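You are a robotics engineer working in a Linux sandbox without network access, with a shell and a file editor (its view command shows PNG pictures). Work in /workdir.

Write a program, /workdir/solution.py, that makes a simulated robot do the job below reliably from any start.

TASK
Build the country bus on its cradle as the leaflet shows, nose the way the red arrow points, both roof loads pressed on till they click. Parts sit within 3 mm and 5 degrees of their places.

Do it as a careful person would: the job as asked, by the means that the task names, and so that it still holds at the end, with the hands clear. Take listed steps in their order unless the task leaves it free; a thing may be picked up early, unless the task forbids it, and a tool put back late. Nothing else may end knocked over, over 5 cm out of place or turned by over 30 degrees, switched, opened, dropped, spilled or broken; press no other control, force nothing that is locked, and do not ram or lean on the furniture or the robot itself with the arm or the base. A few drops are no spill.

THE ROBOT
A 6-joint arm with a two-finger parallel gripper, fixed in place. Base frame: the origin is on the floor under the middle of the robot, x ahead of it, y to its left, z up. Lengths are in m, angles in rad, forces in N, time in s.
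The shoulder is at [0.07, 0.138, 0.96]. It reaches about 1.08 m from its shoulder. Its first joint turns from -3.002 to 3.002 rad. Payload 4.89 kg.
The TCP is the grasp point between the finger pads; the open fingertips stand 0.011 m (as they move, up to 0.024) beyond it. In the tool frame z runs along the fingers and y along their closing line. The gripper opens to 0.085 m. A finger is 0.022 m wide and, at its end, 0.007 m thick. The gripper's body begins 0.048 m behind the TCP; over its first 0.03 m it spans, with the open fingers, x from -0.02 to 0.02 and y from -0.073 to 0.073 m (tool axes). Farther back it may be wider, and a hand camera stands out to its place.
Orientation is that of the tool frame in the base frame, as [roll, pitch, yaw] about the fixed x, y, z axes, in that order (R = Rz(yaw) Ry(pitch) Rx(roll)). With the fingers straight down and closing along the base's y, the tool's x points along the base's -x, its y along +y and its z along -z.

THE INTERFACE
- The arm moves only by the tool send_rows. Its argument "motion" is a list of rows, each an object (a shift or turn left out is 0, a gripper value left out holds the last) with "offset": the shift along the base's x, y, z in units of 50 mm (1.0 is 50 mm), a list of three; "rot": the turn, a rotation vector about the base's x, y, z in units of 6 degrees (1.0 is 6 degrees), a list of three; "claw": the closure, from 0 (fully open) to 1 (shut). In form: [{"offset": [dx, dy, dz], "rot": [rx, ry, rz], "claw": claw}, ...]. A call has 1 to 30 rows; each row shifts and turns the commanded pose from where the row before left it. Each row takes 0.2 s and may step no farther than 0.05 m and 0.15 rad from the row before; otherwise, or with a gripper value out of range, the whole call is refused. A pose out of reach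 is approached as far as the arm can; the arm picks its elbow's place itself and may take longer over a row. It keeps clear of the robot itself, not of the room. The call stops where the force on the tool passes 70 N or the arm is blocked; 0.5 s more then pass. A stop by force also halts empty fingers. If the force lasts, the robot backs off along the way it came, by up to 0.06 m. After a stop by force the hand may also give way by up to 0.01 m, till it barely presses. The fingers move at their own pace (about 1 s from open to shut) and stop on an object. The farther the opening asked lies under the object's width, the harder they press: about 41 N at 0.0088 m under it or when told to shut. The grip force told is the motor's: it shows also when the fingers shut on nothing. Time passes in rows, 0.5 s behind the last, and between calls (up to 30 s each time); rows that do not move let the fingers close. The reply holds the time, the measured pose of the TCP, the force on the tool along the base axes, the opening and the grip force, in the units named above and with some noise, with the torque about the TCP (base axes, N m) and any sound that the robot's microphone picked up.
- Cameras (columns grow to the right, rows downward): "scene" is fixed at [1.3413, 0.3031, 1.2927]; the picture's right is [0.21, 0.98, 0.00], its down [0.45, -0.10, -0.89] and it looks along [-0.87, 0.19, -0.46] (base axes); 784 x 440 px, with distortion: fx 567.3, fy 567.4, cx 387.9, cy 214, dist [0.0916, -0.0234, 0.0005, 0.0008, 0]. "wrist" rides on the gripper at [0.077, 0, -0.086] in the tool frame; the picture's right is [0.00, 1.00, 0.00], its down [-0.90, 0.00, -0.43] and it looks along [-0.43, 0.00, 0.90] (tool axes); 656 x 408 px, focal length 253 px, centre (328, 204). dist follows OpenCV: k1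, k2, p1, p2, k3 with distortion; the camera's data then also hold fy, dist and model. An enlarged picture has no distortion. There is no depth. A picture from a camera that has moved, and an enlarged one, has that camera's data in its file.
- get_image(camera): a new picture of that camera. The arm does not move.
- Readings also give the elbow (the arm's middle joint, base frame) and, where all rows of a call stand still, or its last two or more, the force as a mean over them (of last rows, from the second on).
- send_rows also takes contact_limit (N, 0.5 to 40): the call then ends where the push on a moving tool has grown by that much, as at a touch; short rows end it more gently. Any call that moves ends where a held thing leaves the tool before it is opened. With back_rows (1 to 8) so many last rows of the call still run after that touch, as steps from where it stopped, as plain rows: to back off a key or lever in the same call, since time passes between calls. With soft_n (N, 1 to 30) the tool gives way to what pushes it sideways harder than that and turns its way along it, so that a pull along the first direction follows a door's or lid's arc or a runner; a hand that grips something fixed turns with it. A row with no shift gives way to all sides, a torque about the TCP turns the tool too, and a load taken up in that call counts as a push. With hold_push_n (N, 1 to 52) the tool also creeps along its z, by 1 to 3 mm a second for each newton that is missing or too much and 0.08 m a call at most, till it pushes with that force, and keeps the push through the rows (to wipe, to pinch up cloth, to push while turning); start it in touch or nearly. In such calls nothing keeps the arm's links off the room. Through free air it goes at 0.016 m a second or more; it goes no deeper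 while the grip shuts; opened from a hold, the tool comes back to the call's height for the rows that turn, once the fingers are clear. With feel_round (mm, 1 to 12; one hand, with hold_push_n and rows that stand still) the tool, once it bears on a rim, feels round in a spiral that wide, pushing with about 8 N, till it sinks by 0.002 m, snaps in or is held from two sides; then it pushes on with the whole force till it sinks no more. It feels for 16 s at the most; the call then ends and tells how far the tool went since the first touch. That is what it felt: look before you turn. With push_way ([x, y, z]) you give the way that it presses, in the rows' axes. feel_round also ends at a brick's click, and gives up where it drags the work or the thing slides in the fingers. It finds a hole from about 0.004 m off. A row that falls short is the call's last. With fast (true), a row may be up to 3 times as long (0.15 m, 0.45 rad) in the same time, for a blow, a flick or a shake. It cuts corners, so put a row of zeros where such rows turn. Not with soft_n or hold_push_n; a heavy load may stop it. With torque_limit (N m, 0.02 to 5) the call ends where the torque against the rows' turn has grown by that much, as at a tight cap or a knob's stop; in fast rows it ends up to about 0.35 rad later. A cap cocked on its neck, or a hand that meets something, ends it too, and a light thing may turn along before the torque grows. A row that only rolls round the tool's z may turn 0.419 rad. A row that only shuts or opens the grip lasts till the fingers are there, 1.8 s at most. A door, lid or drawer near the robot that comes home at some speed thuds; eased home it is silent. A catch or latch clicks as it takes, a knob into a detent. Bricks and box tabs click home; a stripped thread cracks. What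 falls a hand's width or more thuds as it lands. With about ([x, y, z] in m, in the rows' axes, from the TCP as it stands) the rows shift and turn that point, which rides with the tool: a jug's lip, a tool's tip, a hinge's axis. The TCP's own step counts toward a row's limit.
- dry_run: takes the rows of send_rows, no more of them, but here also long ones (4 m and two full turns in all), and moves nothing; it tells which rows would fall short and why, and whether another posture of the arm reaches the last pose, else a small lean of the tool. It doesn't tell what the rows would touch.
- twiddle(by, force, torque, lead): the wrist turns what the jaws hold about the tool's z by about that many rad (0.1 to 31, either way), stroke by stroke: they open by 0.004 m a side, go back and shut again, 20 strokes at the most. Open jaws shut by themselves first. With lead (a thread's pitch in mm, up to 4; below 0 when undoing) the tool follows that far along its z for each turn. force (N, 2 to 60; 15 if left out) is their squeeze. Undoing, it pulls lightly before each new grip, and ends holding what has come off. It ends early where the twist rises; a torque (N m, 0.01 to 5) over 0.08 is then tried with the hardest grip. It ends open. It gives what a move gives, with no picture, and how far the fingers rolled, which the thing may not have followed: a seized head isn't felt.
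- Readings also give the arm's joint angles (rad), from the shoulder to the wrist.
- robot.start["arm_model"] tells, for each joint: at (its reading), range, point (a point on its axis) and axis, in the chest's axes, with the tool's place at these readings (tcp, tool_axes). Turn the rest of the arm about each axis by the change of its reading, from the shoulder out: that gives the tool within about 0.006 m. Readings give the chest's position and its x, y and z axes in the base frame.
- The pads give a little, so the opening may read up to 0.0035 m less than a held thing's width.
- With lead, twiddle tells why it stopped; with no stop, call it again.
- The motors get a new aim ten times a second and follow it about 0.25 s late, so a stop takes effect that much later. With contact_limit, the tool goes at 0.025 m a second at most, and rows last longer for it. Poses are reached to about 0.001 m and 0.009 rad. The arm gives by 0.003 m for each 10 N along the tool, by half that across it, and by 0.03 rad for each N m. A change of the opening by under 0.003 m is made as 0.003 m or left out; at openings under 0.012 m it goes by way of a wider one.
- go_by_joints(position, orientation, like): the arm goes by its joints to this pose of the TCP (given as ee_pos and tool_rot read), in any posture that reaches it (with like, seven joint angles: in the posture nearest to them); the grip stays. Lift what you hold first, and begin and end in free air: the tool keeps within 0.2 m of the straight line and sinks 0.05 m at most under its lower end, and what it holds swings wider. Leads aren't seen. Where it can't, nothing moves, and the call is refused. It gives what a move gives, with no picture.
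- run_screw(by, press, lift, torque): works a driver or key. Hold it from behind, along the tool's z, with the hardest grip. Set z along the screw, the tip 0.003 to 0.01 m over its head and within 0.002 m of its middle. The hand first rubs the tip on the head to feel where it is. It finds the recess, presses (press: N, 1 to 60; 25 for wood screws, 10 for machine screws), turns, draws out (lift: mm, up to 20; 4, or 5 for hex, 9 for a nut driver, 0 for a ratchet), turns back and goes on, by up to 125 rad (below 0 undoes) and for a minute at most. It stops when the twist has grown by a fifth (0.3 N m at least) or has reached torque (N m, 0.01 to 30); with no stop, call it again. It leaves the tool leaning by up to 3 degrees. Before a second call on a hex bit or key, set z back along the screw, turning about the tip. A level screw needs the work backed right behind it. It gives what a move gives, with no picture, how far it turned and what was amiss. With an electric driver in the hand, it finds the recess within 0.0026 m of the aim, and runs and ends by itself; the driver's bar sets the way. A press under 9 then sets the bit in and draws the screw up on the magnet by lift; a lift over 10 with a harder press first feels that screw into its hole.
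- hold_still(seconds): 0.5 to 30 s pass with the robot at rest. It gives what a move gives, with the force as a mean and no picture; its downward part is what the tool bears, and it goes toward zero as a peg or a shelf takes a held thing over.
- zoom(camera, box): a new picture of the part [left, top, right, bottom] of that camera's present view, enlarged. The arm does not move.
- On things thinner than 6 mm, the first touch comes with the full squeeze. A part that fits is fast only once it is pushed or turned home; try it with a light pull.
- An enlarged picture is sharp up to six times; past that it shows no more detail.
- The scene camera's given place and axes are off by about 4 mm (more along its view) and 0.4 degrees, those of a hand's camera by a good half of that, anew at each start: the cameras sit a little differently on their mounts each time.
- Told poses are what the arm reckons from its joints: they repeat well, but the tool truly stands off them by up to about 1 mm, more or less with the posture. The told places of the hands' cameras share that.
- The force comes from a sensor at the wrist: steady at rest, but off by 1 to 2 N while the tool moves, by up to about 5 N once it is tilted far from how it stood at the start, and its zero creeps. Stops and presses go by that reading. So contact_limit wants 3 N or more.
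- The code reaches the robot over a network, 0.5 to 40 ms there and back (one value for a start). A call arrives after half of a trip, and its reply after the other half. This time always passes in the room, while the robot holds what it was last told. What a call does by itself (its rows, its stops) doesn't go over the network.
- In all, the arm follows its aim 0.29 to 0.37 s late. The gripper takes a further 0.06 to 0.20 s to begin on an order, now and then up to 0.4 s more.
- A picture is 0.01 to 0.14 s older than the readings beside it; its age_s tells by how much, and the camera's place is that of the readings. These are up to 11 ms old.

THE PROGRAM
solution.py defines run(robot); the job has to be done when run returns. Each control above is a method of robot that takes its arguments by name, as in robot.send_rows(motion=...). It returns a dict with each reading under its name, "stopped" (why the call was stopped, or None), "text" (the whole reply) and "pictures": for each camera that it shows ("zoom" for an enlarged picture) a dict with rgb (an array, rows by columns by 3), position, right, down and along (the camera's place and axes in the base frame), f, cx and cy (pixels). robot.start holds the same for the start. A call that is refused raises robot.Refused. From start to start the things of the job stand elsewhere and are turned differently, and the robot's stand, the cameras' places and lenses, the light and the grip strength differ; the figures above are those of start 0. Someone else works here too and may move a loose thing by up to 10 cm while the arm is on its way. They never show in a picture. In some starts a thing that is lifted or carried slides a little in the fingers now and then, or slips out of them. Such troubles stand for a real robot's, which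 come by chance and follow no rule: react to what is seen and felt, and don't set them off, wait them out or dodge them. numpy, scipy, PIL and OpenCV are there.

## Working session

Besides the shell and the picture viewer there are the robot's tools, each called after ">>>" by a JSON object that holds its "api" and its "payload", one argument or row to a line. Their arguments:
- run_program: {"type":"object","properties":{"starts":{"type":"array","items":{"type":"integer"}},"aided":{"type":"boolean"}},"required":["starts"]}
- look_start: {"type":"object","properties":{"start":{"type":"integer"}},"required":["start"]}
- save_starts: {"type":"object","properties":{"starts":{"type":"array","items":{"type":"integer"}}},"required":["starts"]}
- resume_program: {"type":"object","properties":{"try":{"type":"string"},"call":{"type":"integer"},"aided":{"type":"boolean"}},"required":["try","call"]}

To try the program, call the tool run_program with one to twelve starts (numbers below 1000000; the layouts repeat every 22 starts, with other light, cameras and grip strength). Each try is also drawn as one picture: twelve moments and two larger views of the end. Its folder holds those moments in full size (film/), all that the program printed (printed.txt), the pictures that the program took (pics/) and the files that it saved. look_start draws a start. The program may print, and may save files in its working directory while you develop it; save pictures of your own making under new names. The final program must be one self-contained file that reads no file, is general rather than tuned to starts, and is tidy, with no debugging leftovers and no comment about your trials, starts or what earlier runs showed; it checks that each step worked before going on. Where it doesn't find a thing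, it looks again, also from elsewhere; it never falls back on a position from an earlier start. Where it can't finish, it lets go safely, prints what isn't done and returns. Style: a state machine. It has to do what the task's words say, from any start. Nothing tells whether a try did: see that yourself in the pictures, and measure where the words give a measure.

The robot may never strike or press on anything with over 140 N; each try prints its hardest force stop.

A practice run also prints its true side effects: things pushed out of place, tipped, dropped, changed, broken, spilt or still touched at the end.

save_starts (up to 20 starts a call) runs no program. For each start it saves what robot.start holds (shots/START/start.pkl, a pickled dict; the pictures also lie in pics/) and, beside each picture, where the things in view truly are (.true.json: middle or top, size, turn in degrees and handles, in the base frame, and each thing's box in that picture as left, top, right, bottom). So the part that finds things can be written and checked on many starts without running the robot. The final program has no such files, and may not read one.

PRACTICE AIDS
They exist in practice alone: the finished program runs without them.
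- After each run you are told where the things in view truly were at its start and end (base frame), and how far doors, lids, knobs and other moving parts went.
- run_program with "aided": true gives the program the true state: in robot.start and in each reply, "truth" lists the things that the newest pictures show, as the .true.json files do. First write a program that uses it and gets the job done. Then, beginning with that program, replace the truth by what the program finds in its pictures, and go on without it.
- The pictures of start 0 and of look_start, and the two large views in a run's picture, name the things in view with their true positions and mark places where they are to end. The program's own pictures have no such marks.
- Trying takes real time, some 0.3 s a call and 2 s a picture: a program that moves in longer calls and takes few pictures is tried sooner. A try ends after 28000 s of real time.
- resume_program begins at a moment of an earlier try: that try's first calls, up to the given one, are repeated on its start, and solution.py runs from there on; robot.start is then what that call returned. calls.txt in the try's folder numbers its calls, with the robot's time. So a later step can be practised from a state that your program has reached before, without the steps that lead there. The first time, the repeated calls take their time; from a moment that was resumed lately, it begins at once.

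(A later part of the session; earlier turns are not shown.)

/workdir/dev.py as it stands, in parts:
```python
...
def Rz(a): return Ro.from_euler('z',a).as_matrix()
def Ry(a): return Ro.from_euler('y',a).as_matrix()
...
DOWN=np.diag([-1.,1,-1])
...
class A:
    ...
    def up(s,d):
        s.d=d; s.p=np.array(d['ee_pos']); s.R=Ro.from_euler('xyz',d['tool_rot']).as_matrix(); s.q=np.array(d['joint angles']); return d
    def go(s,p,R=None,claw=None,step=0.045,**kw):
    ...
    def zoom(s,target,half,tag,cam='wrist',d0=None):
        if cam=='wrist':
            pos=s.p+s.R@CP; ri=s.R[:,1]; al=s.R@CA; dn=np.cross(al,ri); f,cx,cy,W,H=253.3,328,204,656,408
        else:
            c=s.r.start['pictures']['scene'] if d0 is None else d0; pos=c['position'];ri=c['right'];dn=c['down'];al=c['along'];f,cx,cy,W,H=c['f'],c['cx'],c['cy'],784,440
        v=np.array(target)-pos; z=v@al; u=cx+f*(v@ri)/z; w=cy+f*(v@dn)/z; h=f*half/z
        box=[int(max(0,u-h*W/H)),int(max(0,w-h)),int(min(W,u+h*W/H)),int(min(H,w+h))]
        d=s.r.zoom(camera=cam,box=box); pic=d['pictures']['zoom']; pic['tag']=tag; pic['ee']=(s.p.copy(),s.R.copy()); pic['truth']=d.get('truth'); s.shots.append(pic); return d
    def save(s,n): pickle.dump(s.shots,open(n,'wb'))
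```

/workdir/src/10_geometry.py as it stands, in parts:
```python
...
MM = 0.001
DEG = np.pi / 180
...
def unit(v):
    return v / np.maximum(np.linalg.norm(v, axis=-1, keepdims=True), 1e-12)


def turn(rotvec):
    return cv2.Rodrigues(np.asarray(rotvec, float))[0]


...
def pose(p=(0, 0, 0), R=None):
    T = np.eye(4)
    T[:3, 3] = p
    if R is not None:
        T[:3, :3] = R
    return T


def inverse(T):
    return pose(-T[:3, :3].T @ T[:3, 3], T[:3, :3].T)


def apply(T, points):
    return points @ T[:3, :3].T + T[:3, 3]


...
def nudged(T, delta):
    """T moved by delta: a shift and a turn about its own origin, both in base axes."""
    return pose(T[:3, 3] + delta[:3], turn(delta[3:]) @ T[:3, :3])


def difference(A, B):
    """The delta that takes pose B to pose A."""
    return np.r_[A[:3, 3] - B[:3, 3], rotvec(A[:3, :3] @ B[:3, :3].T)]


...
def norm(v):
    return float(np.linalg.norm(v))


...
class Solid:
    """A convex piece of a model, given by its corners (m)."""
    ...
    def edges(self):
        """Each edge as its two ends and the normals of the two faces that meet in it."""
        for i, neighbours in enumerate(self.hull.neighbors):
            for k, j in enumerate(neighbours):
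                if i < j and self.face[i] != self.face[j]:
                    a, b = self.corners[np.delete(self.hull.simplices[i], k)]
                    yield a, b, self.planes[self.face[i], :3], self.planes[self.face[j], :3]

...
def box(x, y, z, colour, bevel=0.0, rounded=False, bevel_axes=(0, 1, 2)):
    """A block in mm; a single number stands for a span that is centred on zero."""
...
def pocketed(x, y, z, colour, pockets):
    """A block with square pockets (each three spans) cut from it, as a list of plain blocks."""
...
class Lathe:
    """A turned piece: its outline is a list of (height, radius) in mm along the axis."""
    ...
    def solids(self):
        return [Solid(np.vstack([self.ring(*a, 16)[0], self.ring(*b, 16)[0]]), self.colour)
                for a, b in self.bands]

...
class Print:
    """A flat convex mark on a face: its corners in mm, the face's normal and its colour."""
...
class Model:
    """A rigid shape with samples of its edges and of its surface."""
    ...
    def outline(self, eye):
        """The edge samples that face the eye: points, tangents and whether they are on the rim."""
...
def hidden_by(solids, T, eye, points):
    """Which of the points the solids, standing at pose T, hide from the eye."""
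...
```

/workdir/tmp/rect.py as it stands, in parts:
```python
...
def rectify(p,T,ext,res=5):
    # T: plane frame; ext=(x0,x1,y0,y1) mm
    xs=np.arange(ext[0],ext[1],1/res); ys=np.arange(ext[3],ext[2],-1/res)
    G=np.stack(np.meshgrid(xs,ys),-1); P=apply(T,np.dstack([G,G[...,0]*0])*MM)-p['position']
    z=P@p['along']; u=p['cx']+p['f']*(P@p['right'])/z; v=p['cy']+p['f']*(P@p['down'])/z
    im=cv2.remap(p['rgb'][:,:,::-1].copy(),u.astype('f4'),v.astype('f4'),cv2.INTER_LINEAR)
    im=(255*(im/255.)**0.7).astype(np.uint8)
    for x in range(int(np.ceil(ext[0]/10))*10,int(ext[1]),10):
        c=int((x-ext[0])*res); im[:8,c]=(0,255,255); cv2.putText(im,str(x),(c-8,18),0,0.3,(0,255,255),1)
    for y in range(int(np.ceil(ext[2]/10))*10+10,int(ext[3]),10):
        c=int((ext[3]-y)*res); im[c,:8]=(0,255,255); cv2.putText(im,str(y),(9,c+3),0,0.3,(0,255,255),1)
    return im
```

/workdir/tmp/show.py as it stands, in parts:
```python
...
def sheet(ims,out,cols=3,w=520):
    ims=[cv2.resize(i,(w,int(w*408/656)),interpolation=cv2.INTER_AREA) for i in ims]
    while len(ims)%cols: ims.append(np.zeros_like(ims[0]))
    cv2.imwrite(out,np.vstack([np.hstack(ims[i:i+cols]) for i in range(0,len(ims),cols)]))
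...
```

View /workdir/tmp/a.png

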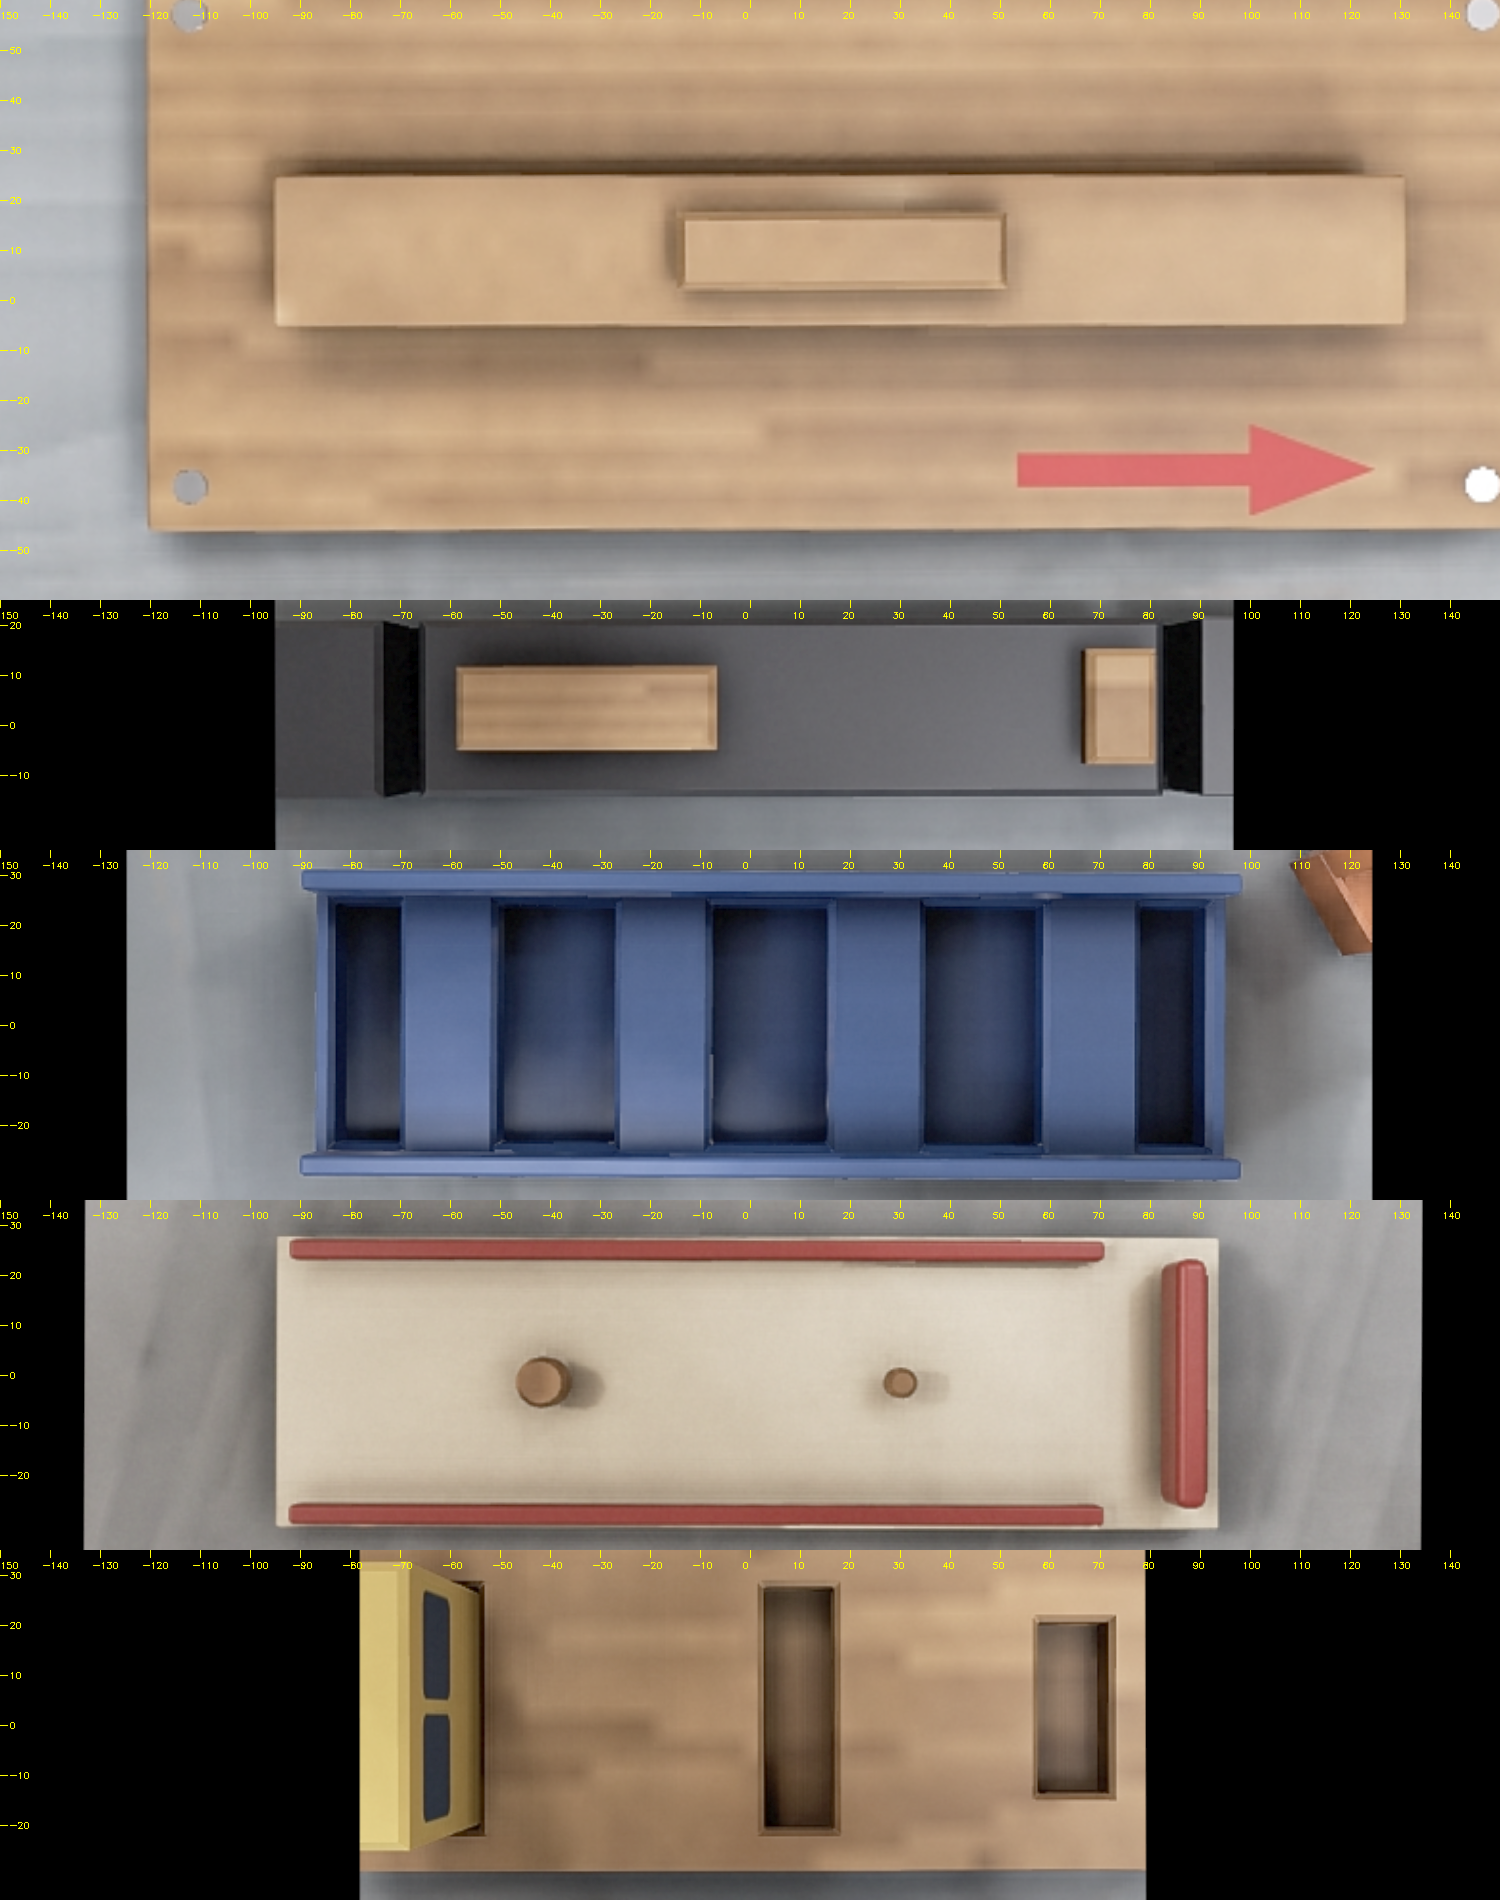

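```bash
cd /workdir; cat > src/30_vision.py <<'E'


# ---------------------------------------------------------------- pictures and pose fitting

@dataclass(eq=False)
class Body:
    """A model at a pose."""
    model: Model
    T: np.ndarray

    def cloud(self):
        return apply(self.T, self.model.cloud)

    def middle(self):
        return apply(self.T, self.model.centre)


class Shot:
    """One standpoint of a camera. Its slip is how far it truly stands off its told place."""

    def __init__(self, mount=None, hand=()):
        self.mount = np.eye(4) if mount is None else mount
        self.hand = list(hand)
        self.slip = np.zeros(6)
        self.pictures = []


class Picture:
    def __init__(self, data, shot):
        self.shot, self.f, self.centre = shot, data["f"], np.array([data["cx"], data["cy"]])
        self.rgb = np.ascontiguousarray(data["rgb"], np.uint8)
        if data.get("dist") is not None:
            K = np.array([[self.f, 0, data["cx"]], [0, data.get("fy", self.f), data["cy"]], [0, 0, 1]])
            self.rgb = cv2.undistort(self.rgb, K, np.array(data["dist"], float))
        axes = Rotation.from_matrix(np.array([data["right"], data["down"], data["along"]]).T)
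        self.told = pose(data["position"], axes.as_matrix())
        self.size = np.array(self.rgb.shape[1::-1])
        self._slopes = None
        shot.pictures.append(self)

    def camera(self):
        return nudged(self.told @ self.shot.mount, self.shot.slip)

    def project(self, points):
        """The points' pixels and depths."""
        q = apply(inverse(self.camera()), points)
        depth = np.maximum(q[..., 2], 1e-3)
        return q[..., :2] / depth[..., None] * self.f + self.centre, depth

    def rays(self, pixels):
        flat = (np.asarray(pixels, float) - self.centre) / self.f
        return np.concatenate([flat, np.ones_like(flat[..., :1])], -1) @ self.camera()[:3, :3].T

    def shows(self, pixels, margin=3):
        return ((pixels > margin) & (pixels < self.size - 1 - margin)).all(-1)

    def slopes(self):
        """The colour gradients across and down, on a scale that lifts the dark tones."""
        if self._slopes is None:
            tone = cv2.GaussianBlur((self.rgb.astype(np.float32) / 255 + 0.02) ** 0.7, (0, 0), 0.9)
            self._slopes = [cv2.Scharr(tone, -1, dx, 1 - dx, scale=1 / 32) for dx in (1, 0)]
        return self._slopes


def sample(image, pixels):
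    """The image's values at a 2-d array of pixel positions, given from the picture's corner."""
    return cv2.remap(image, (pixels - 0.5).astype(np.float32), None, cv2.INTER_LINEAR)


def in_sight(picture, points, bodies):
    """Which of the points are in the picture and hidden by none of the bodies."""
    eye = picture.camera()[:3, 3]
    seen = picture.shows(picture.project(points)[0])
    for body in list(bodies) + picture.shot.hand:
        which = np.flatnonzero(seen)
        to = body.middle() - eye
        if len(which) and (to @ to - (unit(points[which] - eye) @ to) ** 2).min() < body.model.radius ** 2:
            seen[which] = ~hidden_by(body.model.solids, body.T, eye, points[which])
    return seen


def visible_edges(picture, body, others):
    """The body's edge samples in the picture: points, normals in the picture and rim flags."""
    eye = picture.camera()[:3, 3]
    points, tangents, rim = body.model.outline(apply(inverse(body.T), eye))
    points, tangents = apply(body.T, points), tangents @ body.T[:3, :3].T
    keep = np.abs((unit(points - eye) * tangents).sum(1)) < 0.95
    keep[keep] = in_sight(picture, points[keep], [body] + [b for b in others if b is not body])
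    points, tangents = points[keep], tangents[keep]
    along = unit(picture.project(points + tangents * 0.1 * MM)[0] - picture.project(points)[0])
    return points, along[:, ::-1] * [-1, 1], rim[keep]


EDGE_CONTRAST = 0.012


class Match:
    """The edges that a picture shows near a body's own edges."""

    def __init__(self, picture, body, others, reach):
        self.picture, self.body = picture, body
        self.points, normals, self.rim = visible_edges(picture, body, others)
        self.count = len(self.points)
        if not self.count:
            return
        pixels, depth = picture.project(self.points)
        self.pixel = depth / picture.f
        span = int(np.clip(reach / np.median(self.pixel), 3, 60)) + 1
        line = pixels[:, None] + normals[:, None] * np.arange(-span, span + 1)[:, None]
        side = normals[:, None, ::-1] * [-1.5, 1.5]
        gx, gy = (sum(sample(g, line + k * side) for k in (-1, 0, 1)) / 3 for g in picture.slopes())
        nx, ny = normals[:, 0, None, None], normals[:, 1, None, None]
        response = np.linalg.norm(gx * nx + gy * ny, axis=2) - 0.7 * np.linalg.norm(gy * nx - gx * ny, axis=2)
        before, here, after = response[:, :-2], response[:, 1:-1], response[:, 2:]
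        peaks = np.where((here > before) & (here >= after), np.maximum(here, 0), 0)
        where = np.arange(1 - span, span) + 0.5 * (before - after) / np.minimum(before + after - 2 * here, -1e-9)
        best = np.argsort(-peaks, axis=1)[:, :5]
        height = np.take_along_axis(peaks, best, 1)
        self.strength = height ** 2 / (height ** 2 + EDGE_CONTRAST ** 2)
        self.offsets = np.where(height > 0, np.take_along_axis(where, best, 1), 0) * self.pixel[:, None]
        flat = (pixels - picture.centre) / picture.f
        self.across = np.c_[normals, -(normals * flat).sum(1)] @ picture.camera()[:3, :3].T

    def jacobian(self, pivot):
        return np.c_[self.across, np.cross(self.points - pivot, self.across)]

    def pull(self, moved, blur):
        """For each sample, the offset of the edge that it belongs to and a weight."""
        blur = np.maximum(blur, 0.8 * self.pixel)[:, None]
        like = self.strength * np.exp(-0.5 * ((self.offsets - moved[:, None]) / blur) ** 2)
        total = like.sum(1) + 1e-12
        noise = np.hypot(0.6 * MM, 1.5 * self.pixel) * np.sqrt(2 * MM / self.body.model.step)
        return (like * self.offsets).sum(1) / total, total / (total + 0.15) / noise ** 2

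    def found(self):
        """For each sample, how surely the picture has an edge right there."""
        close = np.abs(self.offsets) < np.maximum(0.5 * MM, 1.1 * self.pixel)[:, None]
        return (self.strength * close).max(1)


def leeway(shift, angle, R=None):
    """The information matrix of a pose that is known to these sigmas, in the axes R."""
    axes = np.kron(np.eye(2), np.eye(3) if R is None else R[:3, :3])
    return axes @ np.diag(np.r_[np.broadcast_to(shift, 3), np.broadcast_to(angle, 3)] ** -2.0) @ axes.T


def fit(shots, loose, fixed=(), others=(), reach=2 * MM, slip=None, mount=None):
    """Moves the loose bodies till their edges lie on those in the shots' pictures.

    loose maps each body to the leeway of its present pose. The fixed bodies are matched but stay
    put; the others only hide things. With slip or mount (leeways) each shot's standpoint, or the
    camera's place on the hand, is fitted too.
    """
    index = {item: 6 * k for k, item in enumerate(list(loose) + (list(shots) if slip is not None else []))}
    size = 6 * len(index) + 6
    prior = np.zeros((size, size))
    for item, k in index.items():
        prior[k:k + 6, k:k + 6] = loose.get(item, slip)
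    prior[-6:, -6:] = leeway(1e-7, 1e-7) if mount is None else mount
    scene = list(dict.fromkeys([*loose, *fixed, *others]))
    total = np.zeros(size)
    blurs = [reach]
    while blurs[-1] > 0.25 * MM:
        blurs.append(max(blurs[-1] * 0.5, 0.25 * MM))
    for blur in blurs:
        terms = []
        for picture in (p for shot in shots for p in shot.pictures):
            camera = picture.camera()
            for body in [*loose, *fixed]:
                match = Match(picture, body, scene, 2.5 * blur + 0.5 * MM)
                if not match.count:
                    continue
                J = np.zeros((match.count, size))
                by_camera = -match.jacobian(camera[:3, 3])
                J[:, -6:] = by_camera @ np.kron(np.eye(2), camera[:3, :3])
                if body in index:
                    J[:, index[body]:index[body] + 6] = match.jacobian(body.T[:3, 3])
                if picture.shot in index:
                    J[:, index[picture.shot]:index[picture.shot] + 6] = by_camera
                terms.append((match, J))
        step = np.zeros(size)
        for share in (1.0, 1.0, 0.85, 0.85, 0.7, 0.7, 0.6, 0.6):
            H, g = prior.copy(), -prior @ total
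            for match, J in terms:
                offset, weight = match.pull(J @ step, blur * share)
                H += J.T @ (J * weight[:, None])
                g += J.T @ (weight * offset)
            step = np.linalg.solve(H, g)
        total += step
        for item, k in index.items():
            if item in loose:
                item.T = nudged(item.T, step[k:k + 6])
            else:
                item.slip = item.slip + step[k:k + 6]
        if mount is not None:
            shots[0].mount[:] = shots[0].mount @ nudged(np.eye(4), step[-6:])


def edge_support(shots, body, others):
    """The share of the body's visible outline that the pictures bear out, and its length."""
    found, weights = [], []
    for picture in (p for shot in shots for p in shot.pictures):
        match = Match(picture, body, others, MM)
        if match.count:
            found.append(match.found())
            weights.append(np.where(match.rim, 1.0, 0.4))
    if not found:
        return 0.0, 0.0
    weights = np.concatenate(weights)
    return float(np.concatenate(found) @ weights / weights.sum()), len(weights) * body.model.step
E
cat > src/25_hand.py <<'E'


# ---------------------------------------------------------------- the hand's shape

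FULL_OPENING = 85 * MM
LENS = pose((0.077, 0, -0.086), np.array([Y, unit(np.array([-0.903, 0, -0.43])), unit(np.array([-0.43, 0, 0.903]))]).T)


def tip_reach(opening):
    """How far the fingertips stand beyond the TCP; they swing on 57 mm links."""
    return 24.2 * MM - 57 * MM + np.sqrt((57 * MM) ** 2 - (opening / 2 - 6 * MM) ** 2)


class HandShape:
    """The gripper's convex pieces in the tool frame at one opening."""
    known = {}

    def __init__(self, opening):
        w, e = opening / 2 / MM, tip_reach(opening) / MM
        sections = [(11, [(w, e), (w + 7, e), (w + 7, e - 38), (w, e - 38)]),
                    (8, [(w + 7, e - 5), (w + 13, e - 6), (w + 15, e - 38), (w + 7, e - 38)]),
                    (14, [(w + 1, e - 38), (w + 16, e - 33), (w + 36, e - 43), (w + 39, e - 60), (w + 1, e - 60)]),
                    (20, [(w + 1, e - 40), (w + 20, e - 40), (w + 39, e - 56), (75, -75), (75, -105), (6, -105), (6, -80)])]
        sides = [[Solid(np.array([(x, side * y, z) for x in (-half, half) for y, z in section]) * MM, "black")
                  for side in (-1, 1)] for half, section in sections]
        self.pads = sides[0]
        self.solids = [s for pair in sides for s in pair] + box(40, 50, (-105, -48), "black")
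        self.housing = (Lathe([(-185, 41), (-78, 41)], "black").solids()
                        + box((-54, -25), 40, (-135, -72), "black")
                        + box((25, 112), 42, (-130, -72), "black"))
        self.corners = np.vstack([s.corners for s in self.solids + self.housing])
        self.centre, self.radius = np.array([0, 0, -0.05]), 0.11

    @classmethod
    def at(cls, opening):
        key = int(round(np.clip(opening, 0, FULL_OPENING) / MM))
        if key not in cls.known:
            cls.known[key] = cls(key * MM)
        return cls.known[key]
E
cat > tmp/pm.py <<'E'
# parametric models for measuring
def build(name,v):
    if name=='cradle':
        pz=v('pz',10); bz=v('bz',26); ay=v('ay',-43)
        return Model(box(v('px',274),v('py',110),(0,pz),'wood',1,True)+box(v('bx',210),v('by',28),(pz-1,bz),'wood',0.8,True)
            +box((v('k0',-30),v('k1',30)),v('ky',14),(bz-2,v('kz',32)),'wood',v('kb',1.2))
            +[Print([(v('a0',36),ay-v('aw',3.3),pz),(v('a1',82),ay-v('aw',3.3),pz),(v('a1',82),ay+v('aw',3.3),pz),(v('a0',36),ay+v('aw',3.3),pz)],Z,'arrow'),
              Print([(v('a1',82),ay-v('ah',9),pz),(v('a2',107),ay,pz),(v('a1',82),ay+v('ah',9),pz)],Z,'arrow')]
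            +[Lathe([(pz-1,v('sr',3.5)),(pz+v('sh',.4),v('sr',3.5))],'silver',at=(i*v('sx',128),j*v('sy',47),0)) for i in(-1,1) for j in(-1,1)],4)
    if name=='chassis':
        h=v('h',32); L=v('L',230)
        return Model(pocketed(L,v('W',35),(0,h),'black',[((v('s0',-77),v('s1',-69.5)),50,(v('sz',11),50)),((v('s2',79),v('s3',86.5)),50,(v('sz',11),50)),((95,120),v('hy',15),(v('hz0',10),v('hz1',19)))])
            +box((v('t0',-61),v('t1',-10.5)),v('ty',16),(h-2,v('tz',38)),'wood',v('tb',1.2))+box((v('u0',64),v('u1',78)),v('uy',22),(h-2,v('tz',38)),'wood',v('tb',1.2)),3)
    if name=='wheel set':
        a,b,r,c=v('a',18.5),v('b',28.5),v('r',19.5),v('c',2); hr=v('hr',9); hh=v('hh',.4)
        return Model([Lathe([(-a,v('ar',3)),(a,v('ar',3))],'silver',Y)]+[Lathe([(a,r-v('c2',2)),(a+c,r),(b-c,r),(b,r-v('c2',2))],'black',s*Y) for s in(-1,1)]+[Lathe([(a-hh,hr),(b+hh,hr)],'hub',s*Y) for s in(-1,1)])
    if name=='bumper':
        return Model(box((0,v('t',9)),v('W',56),v('H',14),'silver',v('b',1.2),True)+box((v('p',-17),2),v('py',14),(v('pz0',-4),v('pz1',4)),'wood',v('pb',.8),True))
    if name=='bonnet':
        L=v('L',54)
        return Model(box(L,v('W',42),(0,v('H',28)),'red')+[q for s in(-1,1) for q in box((v('m0',-23),v('m1',23)),sorted((s*v('my0',20),s*v('my1',29))),(v('mz0',0),v('mz1',8)),'yellow',v('mb',2.2),True)]
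           +[Print([(L/2,-v('gy',10),v('g0',4)),(L/2,v('gy',10),v('g0',4)),(L/2,v('gy',10),v('g1',24)),(L/2,-v('gy',10),v('g1',24))],X,'grille')])
    if name=='body':
        d=v('d',22); W=v('W',58); wi=v('wi',25.5); py=v('py',48)
        pk=[((c-v('pw',24)/2,c+v('pw',24)/2),py,(v('f',11),40)) for c in(v('c0',-41.5),v('c1',0),v('c2',41.5))]+[((c-v('ew',14)/2,c+v('ew',14)/2),py,(v('ef',11),40)) for c in(v('e0',-79),v('e1',79))]
        return Model(pocketed(v('L',178),W,(0,d),'blue',pk)+[q for s in(-1,1) for q in box(v('L',178),sorted((s*wi,s*W/2)),(d-1,v('H',30)),'blue')],3)
    if name=='bench':
        x=v('L',22)/2; h=v('h',18)
        return Model(box(2*x,v('W',46),(0,h),'orange',v('b',.6),True)+box((-x,v('x1',-5)),v('W',46),(h-1.5,v('H',42)),'orange',v('b',.6),True))
    if name=='windscreen':
        t=v('t',12)/2
        return Model(box(2*t,v('W',46),(0,v('H',68)),'yellow',v('b',1.3))+[Print([(s*t,k*y,z) for y,z in((v('y0',1.5),v('z0',38)),(v('y1',19.5),v('z0',38)),(v('y1',19.5),v('z1',60)),(v('y0',1.5),v('z1',60)))],s*X,'glass') for s in(-1,1) for k in(-1,1)])
    if name=='tail board':
        t=v('t',12)/2; r=v('r',3)
        return Model(box(2*t,v('W',46),(0,v('H',68)),'green',v('b',1.3))+[Lathe([(t-1,r),(v('p',23)-v('c',1),r),(v('p',23),r-v('c2',.7))],'wood',-X,(0,0,v('pz',32))),
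             Print([(-t,y,z) for y,z in((-v('y1',20),v('z0',48)),(v('y1',20),v('z0',48)),(v('y1',20),v('z1',63)),(-v('y1',20),v('z1',63)))],-X,'any')])
    if name=='spare wheel':
        t=v('t',12)/2; r=v('r',15.5)
        return Model([Lathe([(-t,r),(t,r)],'black',X),Lathe([(-t-v('hh',.3),v('hr',8)),(t+v('hh',.3),v('hr',8))],'hub',X),Lathe([(-t-v('hh',.3)-.05,v('ir',3.7)),(t+v('hh',.3)+.05,v('ir',3.7))],'any',X)],1.5)
    if name=='roof':
        h=v('h',12)
        return Model(box(v('L',188),v('W',58),(0,h),'cream')+[q for s in(-1,1) for q in box((v('r0',-90),v('r1',70)),sorted((s*v('ry0',24),s*v('ry1',28))),(h-1,v('rz',18)),'red',.6,True)]
          +box((v('b0',83),v('b1',89)),v('by',48),(h-1,v('bz',26)),'red',.8,True)+[Lathe([(h-1,v('r'+k,r)),(v('z'+k,22)-v('c',1),v('r'+k,r)),(v('z'+k,22),v('r'+k,r)-v('c2',.8))],'wood',at=(v('x'+k,x),0,0)) for k,r,x in(('a',5,-40),('b',3,30))],3)
    if name=='churn':
        return Model([Lathe([(0,v('r0',13)),(v('h1',19),v('r0',13)),(v('h2',28),v('r2',8)),(v('h3',31.5),v('r2',8)),(v('h3',31.5),v('r3',9.7)),(v('H',35),v('r3',9.7))],'silver')],1.5)
    if name=='sack':
        return Model([Lathe([(0,v('r0',16)),(5,v('r1',17.6)),(12,v('r2',18)),(20,v('r3',16)),(26,v('r4',11)),(30,v('r5',6)),(v('H',34),v('r6',8.5))],'tan',rounded=True),Lathe([(v('g0',7),v('gr',18.1)),(v('g1',11),v('gr',18.1))],'green')],1.5)
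    if name=='rack':
        return Model(pocketed((v('x0',-15),v('x1',140)),v('W',62),(0,v('h',18)),'wood',[((c-v('pw',15)/2,c+v('pw',15)/2),w,(6,40)) for c,w in((0,v('w0',49)),(v('c1',70),v('w0',49)),(v('c2',125),v('w2',35)))]),4)
E
cat > tmp/dims.py <<'E'
import pickle,sys,json,os
for f in ('src/10_geometry.py','src/25_hand.py','src/30_vision.py','tmp/pm.py'): exec(open(f).read())
sys.path.insert(0,'tmp'); from show import sheet
PF='tmp/params.json'; P=json.load(open(PF)) if os.path.exists(PF) else {}
def mk(name,over={}):
    d=P.setdefault(name,{})
    return build(name,lambda k,x: over.get(k,d.setdefault(k,x)))
NAMES={'bus chassis':'chassis','wheel set':'wheel set','bus bumper':'bumper','bus bonnet':'bonnet','bus body':'body','bus bench':'bench','windscreen panel':'windscreen','tail board':'tail board','spare wheel':'spare wheel','bus roof':'roof','toy milk churn':'churn','toy coffee sack':'sack'}
M={n:mk(n) for n in list(NAMES.values())+['cradle','rack']}
def truth_pose(t,m):
    R=turn(Z*t['yaw']*DEG)
    if t['name']=='toy milk churn': R=R@turn(Y*90*DEG)
    return pose(np.array(t['centre'])-R@m.centre,R)
def load(run,start):
    S=pickle.load(open(f'runs/{run}/x.pkl','rb')); mount=np.eye(4)
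    T=[t for t in S[0]['truth'] if t['name'] in NAMES]
    B=[Body(M[NAMES[t['name']]],truth_pose(t,M[NAMES[t['name']]])) for t in T]
    for b,t in zip(B,T): b.name=NAMES[t['name']]
    ws=[b for b in B if b.name=='windscreen'][0].T[:3,3]
    B+=[Body(M['cradle'],pose((ws[0]-0.198,ws[1]+0.01,0.74))),Body(M['rack'],pose((ws[0],ws[1],0.74)))]; B[-2].name='cradle'; B[-1].name='rack'
    for b in B: b.shots=[]
    for p in S:
        if p['tag'][2]=='scene': continue
        sh=Shot(mount,[Body(HandShape.at(0.085),pose(*p['ee']))]); Picture(p,sh); B[p['tag'][1]].shots.append(sh)
    return B,mount
def overlay(pic,bodies,others,flip=True):
    im=(255*(pic.rgb[:,:,::-1]/255.)**0.75).astype(np.uint8).copy()
    for b in bodies:
        m=Match(pic,b,others,MM)
        if not m.count: continue
        for u,f in zip(pic.project(m.points)[0]-0.5,m.found()): cv2.circle(im,tuple(int(round(a*8)) for a in u),10,(0,255,0) if f>0.4 else (0,0,255),-1,cv2.LINE_AA,3)
    return im[::-1,::-1].copy() if flip else im
E
cat > tmp/d1.py <<'E'
exec(open('tmp/dims.py').read())
import time
D={}
for run,s in(('006_start20',20),('006_start3',3)):
    B,mount=load(run,s); t=time.time()
    # churn direction
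    use=[b for b in B if b.name in('bonnet','bench','windscreen','tail board','chassis','spare wheel')]
    fit([x for b in use for x in b.shots],{},use,B,reach=3*MM,mount=leeway(3*MM,0.3*DEG))
    print(np.round(difference(mount,np.eye(4))*[1e3,1e3,1e3,57,57,57],2),time.time()-t)
    for b in B:
        best=[]
        T0=b.T
        for a in ((0,90,180,270) if b.name=='churn' else (0,180) if b.name in('tail board','bumper','bench','bonnet') else (0,)):
            c=apply(T0,b.model.centre); R=turn(Z*a*DEG)@T0[:3,:3]; b.T=pose(c-R@b.model.centre,R)
            fit(b.shots,{b:leeway([3*MM,3*MM,0.3*MM],[.2*DEG,.2*DEG,3*DEG])},others=B,reach=2*MM); best.append((edge_support(b.shots,b,B)[0],a,b.T))
        sc,a,b.T=max(best,key=lambda x:x[0]); print(b.name,a,round(sc,2),np.round(difference(b.T,T0)*[1e3,1e3,1e3,57,57,57],1))
    D[run]=([b.T for b in B],mount)
pickle.dump(D,open('tmp/poses.pkl','wb')); json.dump(P,open(PF,'w'))
E
python3 tmp/d1.py
```

```text
[-2.37  0.77  7.11  0.14 -0.21  0.14] 1.5845935344696045
chassis 0 0.46 [ 2.4  0.5 -1.8 -0.3 -0.3  0.1]
wheel set 0 0.58 [ 0.7  0.5 -0.2 -0.1  0.1  0.8]
wheel set 0 0.54 [ 0.4  0.1  0.1  0.  -0.   1. ]
bumper 0 0.74 [-0.1  0.2  0.1  0.  -0.   0.3]
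bonnet 0 0.67 [-0.1  0.1 -0.   0.1  0.1  0.5]
body 0 0.57 [ 0.2  0.4 -2.5 -0.1 -0.1 -0.4]
bench 0 0.83 [ 0.5  0.2  0.3  0.1 -0.   0.3]
bench 0 0.9 [ 0.1  0.5  0.2  0.   0.1 -0.3]
bench 0 0.8 [ 0.6  0.3  0.2  0.  -0.2 -0.1]
windscreen 0 0.64 [-0.   0.3 -0.1 -0.  -0.1 -1.7]
tail board 0 0.51 [-0.8  0.7  0.1  0.   0.1 -0.8]
spare wheel 0 0.73 [-0.1  0.2  0.6  0.  -0.  -0.1]
roof 0 0.84 [-0.1  0.3 -0.1 -0.   0.1 -0.1]
churn 0 0.7 [-0.2 -0.1  0.1  0.  -0.   0.2]
sack 0 0.67 [ 0.2  0.2  1.7 -0.   0.  -0. ]
cradle 0 0.75 [ 3.2  0.3 -0.2 -0.1 -0.2 -0.1]
rack 0 0.53 [-0.3 -0.2 -1.4  0.9  0.   0. ]
[-0.65  0.41  0.57 -0.19  0.05 -0.33] 1.7128527164459229
chassis 0 0.51 [-0.9 -0.6  0.   0.3  0.5 -0.2]
wheel set 0 0.56 [-0.7  0.1  0.3  0.1 -0.1  1. ]
wheel set 0 0.57 [-0.7 -0.7  1.   0.  -0.  -0.2]
bumper 0 0.68 [-0.6  0.2  0.1 -0.  -0.1  0. ]
bonnet 0 0.57 [-1.5  0.4  0.7  0.1  0.1  1.2]
body 0 0.54 [-1.2  1.   0.4  0.4  0.3  0.6]
bench 0 0.78 [-1.2  0.4  0.7 -0.   0.1 -0.2]
bench 0 0.71 [-1.5  1.   0.5 -0.   0.  -0.1]
bench 0 0.69 [-0.9  0.5  0.2 -0.   0.1  0.4]
windscreen 0 0.64 [-0.7  0.3  0.3 -0.2 -0.1 -1.5]
tail board 0 0.57 [-1.5  0.7  0.6 -0.1  0.1 -0.4]
spare wheel 0 0.66 [-0.4  1.   0.7 -0.   0.1  0.4]
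roof 0 0.66 [-0.9  0.3  0.8 -0.1  0.   0.3]
churn 0 0.6 [-1.5  0.2  0.5 -0.  -0.1  1.3]
sack 0 0.57 [-0.3  0.7  1.4 -0.   0.  -0. ]
cradle 0 0.63 [ 3.8  0.7  0.8 -0.1 -0.1  0.3]
rack 0 0.51 [-0.8 -0.4 -0.2  0.9 -0.   0.4]
```

```bash
cd /workdir; cat >> tmp/dims.py <<'E'
FIXED={'chassis':'L','body':'L','roof':'L W','bench':'W H','windscreen':'W H','tail board':'W H','bumper':'W','bonnet':'L'}
def loadall():
    D=pickle.load(open('tmp/poses.pkl','rb')); R={}
    for run in D:
        B,mount=load(run,0); mount[:]=D[run][1]
        for b,T in zip(B,D[run][0]): b.T=T
        R[run]=(B,mount)
    return R
def saveall(R):
    pickle.dump({k:([b.T for b in B],m) for k,(B,m) in R.items()},open('tmp/poses.pkl','wb')); json.dump(P,open(PF,'w'))
def fitdims(name,R,blurs=(1.0,0.6,0.35,0.25),sig=1.0,fixed=''):
    keys=[k for k in P[name] if k not in (FIXED.get(name,'')+' '+fixed).split()]
    inst=[(b,B) for B,_ in R.values() for b in B if b.name==name]
    shots=[s for b,_ in inst for s in b.shots]
    n=len(keys); size=n+6*len(inst)+6*len(shots)
    for blur in blurs:
        blur*=MM
        pert=[mk(name,{k:P[name][k]+0.04}) for k in keys]
        terms=[]; prior=np.zeros((size,size)); prior[:n,:n]=np.eye(n)/(sig*MM)**2; tot=np.zeros(size)
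        for i,(b,B) in enumerate(inst):
            o=n+6*i; prior[o:o+6,o:o+6]=leeway([3*MM,3*MM,0.03*MM],[.1*DEG,.1*DEG,3*DEG])
            tot[o+2]=apply(b.T,b.model.corners)[:,2].min()-(0.746 if name=='windscreen' else 0.74)
            for s in b.shots:
                q=n+6*len(inst)+6*shots.index(s); prior[q:q+6,q:q+6]=leeway(0.4*MM,0.05*DEG); tot[q:q+6]=s.slip
                pic=s.pictures[0]; m=Match(pic,b,B,2.5*blur+0.5*MM)
                if not m.count: continue
                J=np.zeros((m.count,size)); J[:,o:o+6]=m.jacobian(b.T[:3,3]); J[:,q:q+6]=-m.jacobian(pic.camera()[:3,3])
                eye=apply(inverse(b.T),pic.camera()[:3,3]); loc=apply(inverse(b.T),m.points); acr=m.across@b.T[:3,:3]
                p0,t0,_=b.model.outline(eye); tt=t0[cKDTree(p0).query(loc)[1]]
                ft=lambda p,t: np.c_[p,(t[:,:,None]*t[:,None,:]).reshape(-1,9)*0.01]
                for j,pm in enumerate(pert):
                    p1,t1,_=pm.outline(eye); dd,ii=cKDTree(ft(p1,t1)).query(ft(loc,tt))
                    d=((p1[ii]-loc)*acr).sum(1)/(0.04*MM); J[:,j]=np.where((dd<0.15*MM),d,0)
                terms.append((m,J))
        step=np.zeros(size)
        for share in (1,1,1,.9,.9,.8,.8,.7,.7,.6,.6):
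            H,g=prior.copy(),-prior@tot
            for m,J in terms:
                off,w=m.pull(J@step,blur*share); w=w*4; H+=J.T@(J*w[:,None]); g+=J.T@(w*off)
            step=np.linalg.solve(H,g)
        for j,k in enumerate(keys):
            P[name][k]+=step[j]/MM
            if k in('b','kb','tb','pb','c','c2','mb','hh','sh') and name!='body' and name!='rack': P[name][k]=max(P[name][k],0.1)
        M[name]=mk(name)
        for i,(b,B) in enumerate(inst): b.T=nudged(b.T,step[n+6*i:n+6*i+6]); b.model=M[name]
        for i,s in enumerate(shots): s.slip=s.slip+step[n+6*len(inst)+6*i:][:6]
    print(name,[round(edge_support(b.shots,b,B)[0],2) for b,B in inst],' '.join(f'{k}={v:.1f}' for k,v in P[name].items()),flush=True)
def sheetfor(R,names,run,out,cols=4,w=392,per=2):
    ims=[]
    for name in names:
        B=R[run][0]; b=[b for b in B if b.name==name][0]
        ims+=[overlay(s.pictures[0],[b],B) for s in b.shots[:per+1] ][-per:]
    sheet(ims,out,cols,w)
E
cat > tmp/d2.py <<'E'
exec(open('tmp/dims.py').read())
R=loadall()
for name in M:
    try: fitdims(name,R,(2,1.5,1.0,0.6,0.35,0.25))
    except Exception as e: print(name,'ERR',repr(e)[:200])
saveall(R)
sheetfor(R,['chassis','body','cradle','rack'],'006_start20','tmp/a.png',2,656)
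E
time python3 tmp/d2.py
```

```text
chassis [0.85, 0.88] h=29.5 L=230.0 W=35.0 s0=-71.6 s1=-64.4 sz=6.4 s2=81.7 s3=88.7 hy=18.8 hz0=7.5 hz1=18.7 t0=-56.1 t1=-5.8 ty=16.2 tz=34.5 tb=0.1 u0=65.2 u1=78.4 uy=22.0
wheel set [0.86, 0.83, 0.77, 0.8] a=19.1 b=29.2 r=18.0 c=0.1 hr=10.2 hh=0.1 ar=-0.0 c2=0.1
bumper [0.89, 0.89] t=7.4 W=56.0 H=12.3 b=0.1 p=-17.4 py=14.1 pz0=-7.0 pz1=0.6 pb=0.3
bonnet [0.96, 0.95] L=54.0 W=39.8 H=27.7 m0=-23.9 m1=21.8 my0=20.6 my1=28.8 mz0=0.1 mz1=7.4 mb=1.9 gy=9.4 g0=7.2 g1=17.3
body [0.64, 0.59] d=15.5 W=56.6 wi=26.7 py=51.2 c0=-42.2 c1=0.3 c2=42.8 pw=24.0 f=6.6 e0=-79.0 e1=81.1 ew=15.4 ef=4.7 L=178.0 H=26.8
bench [0.91, 0.96, 0.95, 0.94, 0.94, 0.94] L=22.4 h=18.5 W=46.0 b=0.9 x1=-5.1 H=42.0
windscreen [0.91, 0.89] t=12.1 W=46.0 H=68.0 b=0.1 y0=1.3 z0=35.8 y1=19.3 z1=58.7
tail board [0.83, 0.82] t=12.0 r=3.5 W=46.0 H=68.0 b=0.1 p=23.0 c=0.7 c2=1.0 pz=29.6 y1=21.0 z0=49.6 z1=61.7
spare wheel [0.97, 0.96] t=12.0 r=15.9 hh=0.2 hr=9.1 ir=4.1
roof [0.79, 0.87] h=14.7 L=188.0 W=58.0 r0=-90.6 r1=70.5 ry0=24.2 ry1=28.7 rz=17.4 b0=82.2 b1=88.0 by=49.1 bz=27.7 ra=4.5 za=24.4 c=0.4 c2=0.8 xa=-40.2 rb=2.8 zb=24.2 xb=30.0
churn [0.79, 0.78] r0=13.0 h1=20.2 h2=31.2 r2=5.0 h3=32.1 r3=10.0 H=35.2
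sack [0.88, 0.86] r0=17.0 r1=17.3 r2=18.3 r3=17.8 r4=13.5 r5=3.0 H=34.7 r6=9.0 g0=9.9 gr=18.2 g1=13.8
cradle [0.88, 0.86] pz=10.7 bz=26.6 ay=-43.0 px=269.4 py=109.5 bx=209.8 by=27.8 k0=-29.4 k1=30.3 ky=14.1 kz=30.9 kb=0.1 a0=35.1 aw=3.2 a1=80.7 ah=9.0 a2=105.2 sr=3.2 sh=0.2 sx=126.0 sy=46.1
rack [0.9, 0.9] x0=-17.1 x1=142.7 W=64.1 h=15.6 w0=50.0 c1=70.3 c2=124.0 w2=36.1 pw=14.2
real	0m36.761s
user	0m43.540s
sys	0m1.304s
```

View /workdir/tmp/a.png

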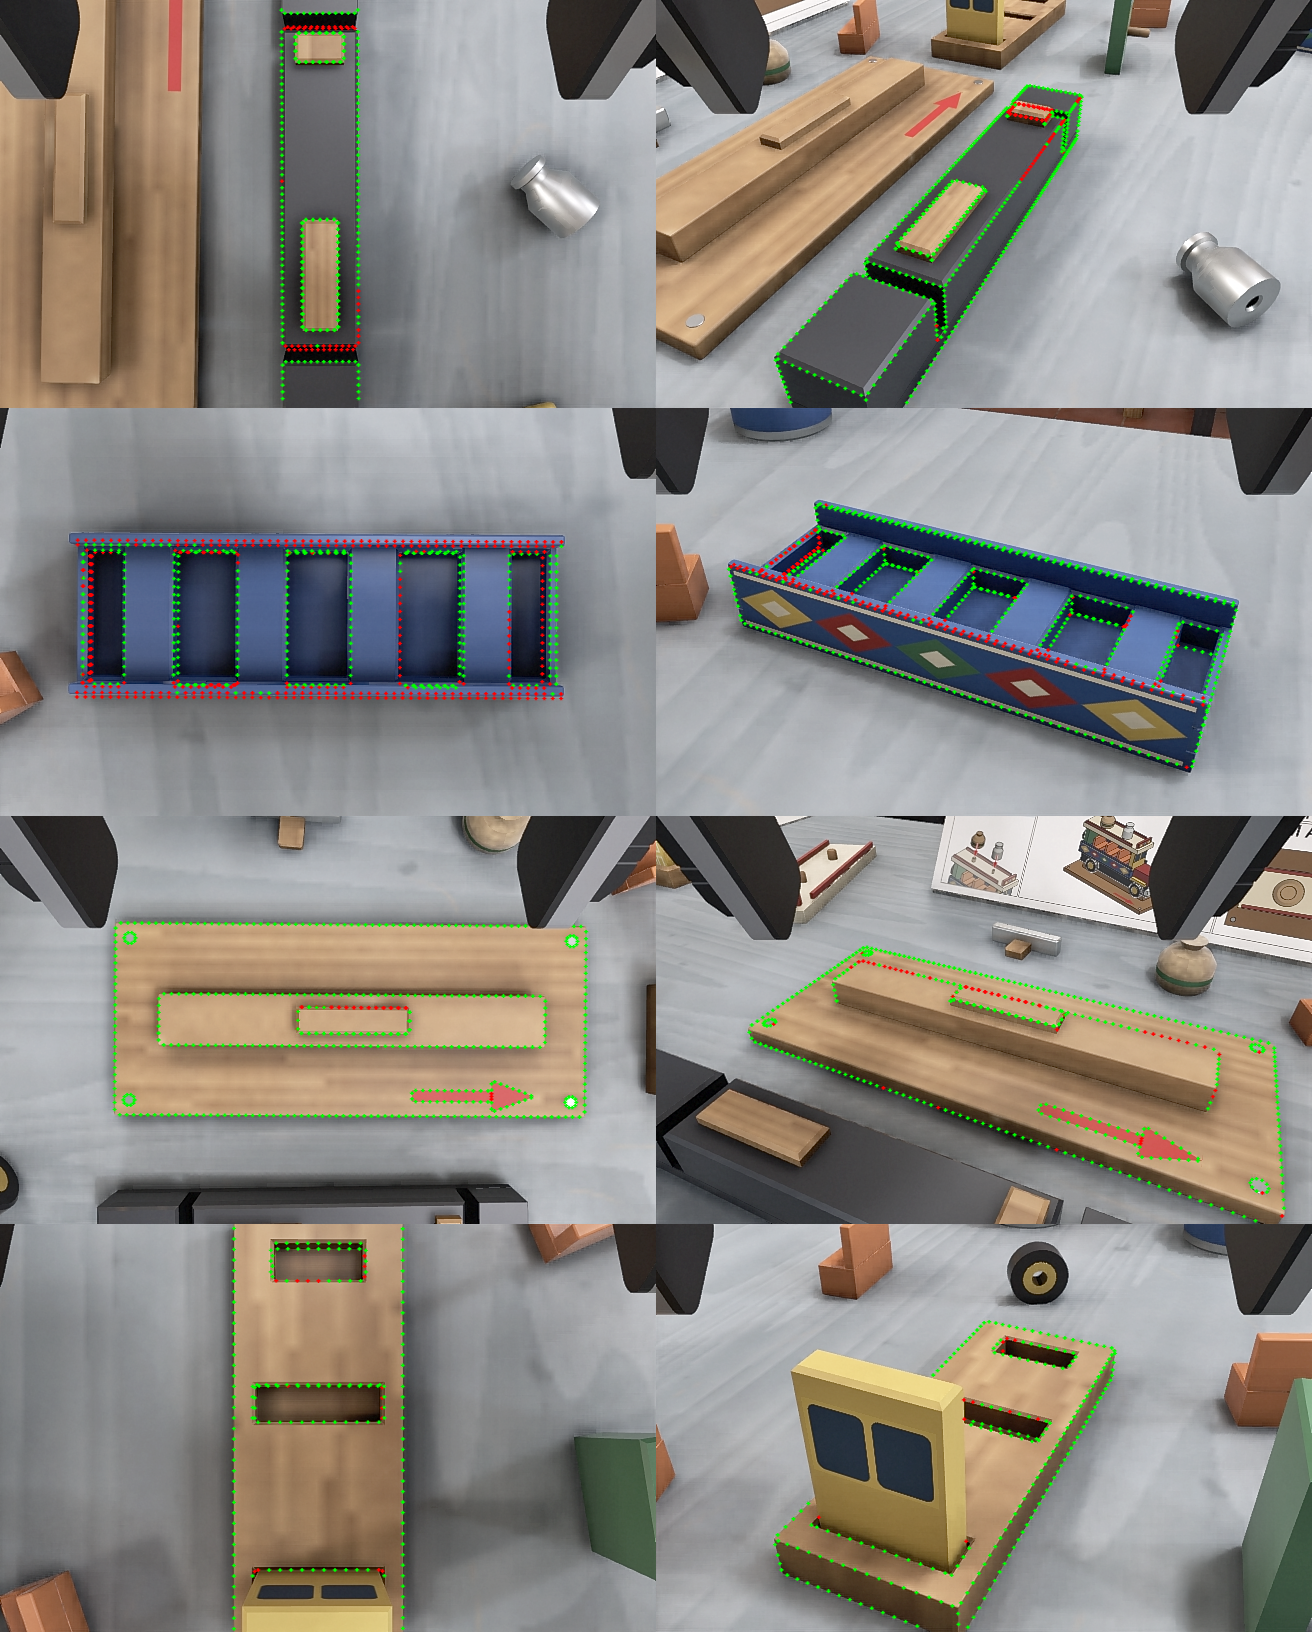

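```bash
cd /workdir; cat > solution.py <<'E'
import sys,os; sys.path.insert(0,'/workdir')
from dev import *
def tip(w): return 0.0242-0.057+np.sqrt(0.057**2-(w/2-0.006)**2)
def run(robot):
    a=A(robot)
    T=robot.start['truth']; c=robot.start['pictures']['scene']
    # name: (closing axis 0=x 1=y, width, tip height above the foot)
    G={'bus chassis':(1,.035,.018),'wheel set':(1,.058,.016),'bus bumper':(1,.056,.003),'bus bonnet':(1,.040,.012),'bus body':(1,.058,.016),'bus bench':(1,.046,.026),'windscreen panel':(1,.046,.05),'tail board':(1,.046,.05),'bus roof':(1,.058,.004),'toy milk churn':(1,.026,.006),'toy coffee sack':(1,.036,.008)}
    done=set()
    for t in T:
        n=t['name']
        if n not in G or n in done: continue
        done.add(n); ax,w,h=G[n]; p=np.array(t['centre'])
        if n=='bus bumper': p+=Rz(np.radians(t['yaw']))@[0.009,0,0]
        if n=='tail board': p+=Rz(np.radians(t['yaw']))@[0.0085,0,0]
        if n=='bus bench': p+=Rz(np.radians(t['yaw']))@[-0.006,0,0]
        y=(np.radians(t['yaw'])-0.4+np.pi/2)%np.pi-np.pi/2+0.4
        R=Rz(y)@DOWN
        if n=='toy coffee sack': R=Rz(0.6)@Ry(-0.2)@DOWN
        p[2]=t['foot_top_z'][0]+h+tip(w)
        a.go(p+[0,0,0.14],R,claw=max(0,1-(w+0.012)/0.085)); a.go(p+[0,0,0.03],R); a.go(p,R,step=0.01,contact_limit=8)
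        p=a.p.copy()
        d=a.up(robot.send_rows(motion=[{'claw':1-(w-0.01)/0.085}])); print(n,d['grip_width'],d['gripper_force'],d['ft_force'])
        a.go(p+[0,0,0.2],R)
        P=c['position']+c['along']*0.42
        z=-c['along']; yy=-c['right']; R0=np.array([np.cross(yy,z),yy,z]).T
        if R0[2,0]>0: R0=R0*[-1,-1,1]
        half=0.022+0.25*max(t['size']) if max(t['size'])>0.1 else 0.038
        side=R0[:,1]
        for k,(ang,roll) in enumerate([(90,0),(90,90),(50,90),(0,90)] if max(t['size'])>0.1 else [(90,90),(90,0),(45,0),(0,0)]):
            Rk=Ro.from_rotvec(side*np.radians(ang)).as_matrix()
            Rk=(Rk if (Rk@z)[2]<=z[2] else Rk.T)@R0@Rz(np.radians(roll))
            a.go(P-Rk[:,2]*(0.01+h/2+0.01),Rk); a.go(P-Rk[:,2]*(0.01+h/2+0.01),Rk)
            a.zoom(P,half,(n,k),'scene')
        a.go(P-Rk[:,2]*0.03,Rz(0.4)@DOWN)
        a.go(p+[0,0,0.14],R); a.go(p+[0,0,0.03],R); a.go(p,R,step=0.005,contact_limit=4)
        robot.send_rows(motion=[{'claw':max(0,1-(w+0.012)/0.085)}]); a.go(p+[0,0,0.14],R)
        a.save('x.pkl')
E
```

```text
(no output)
```

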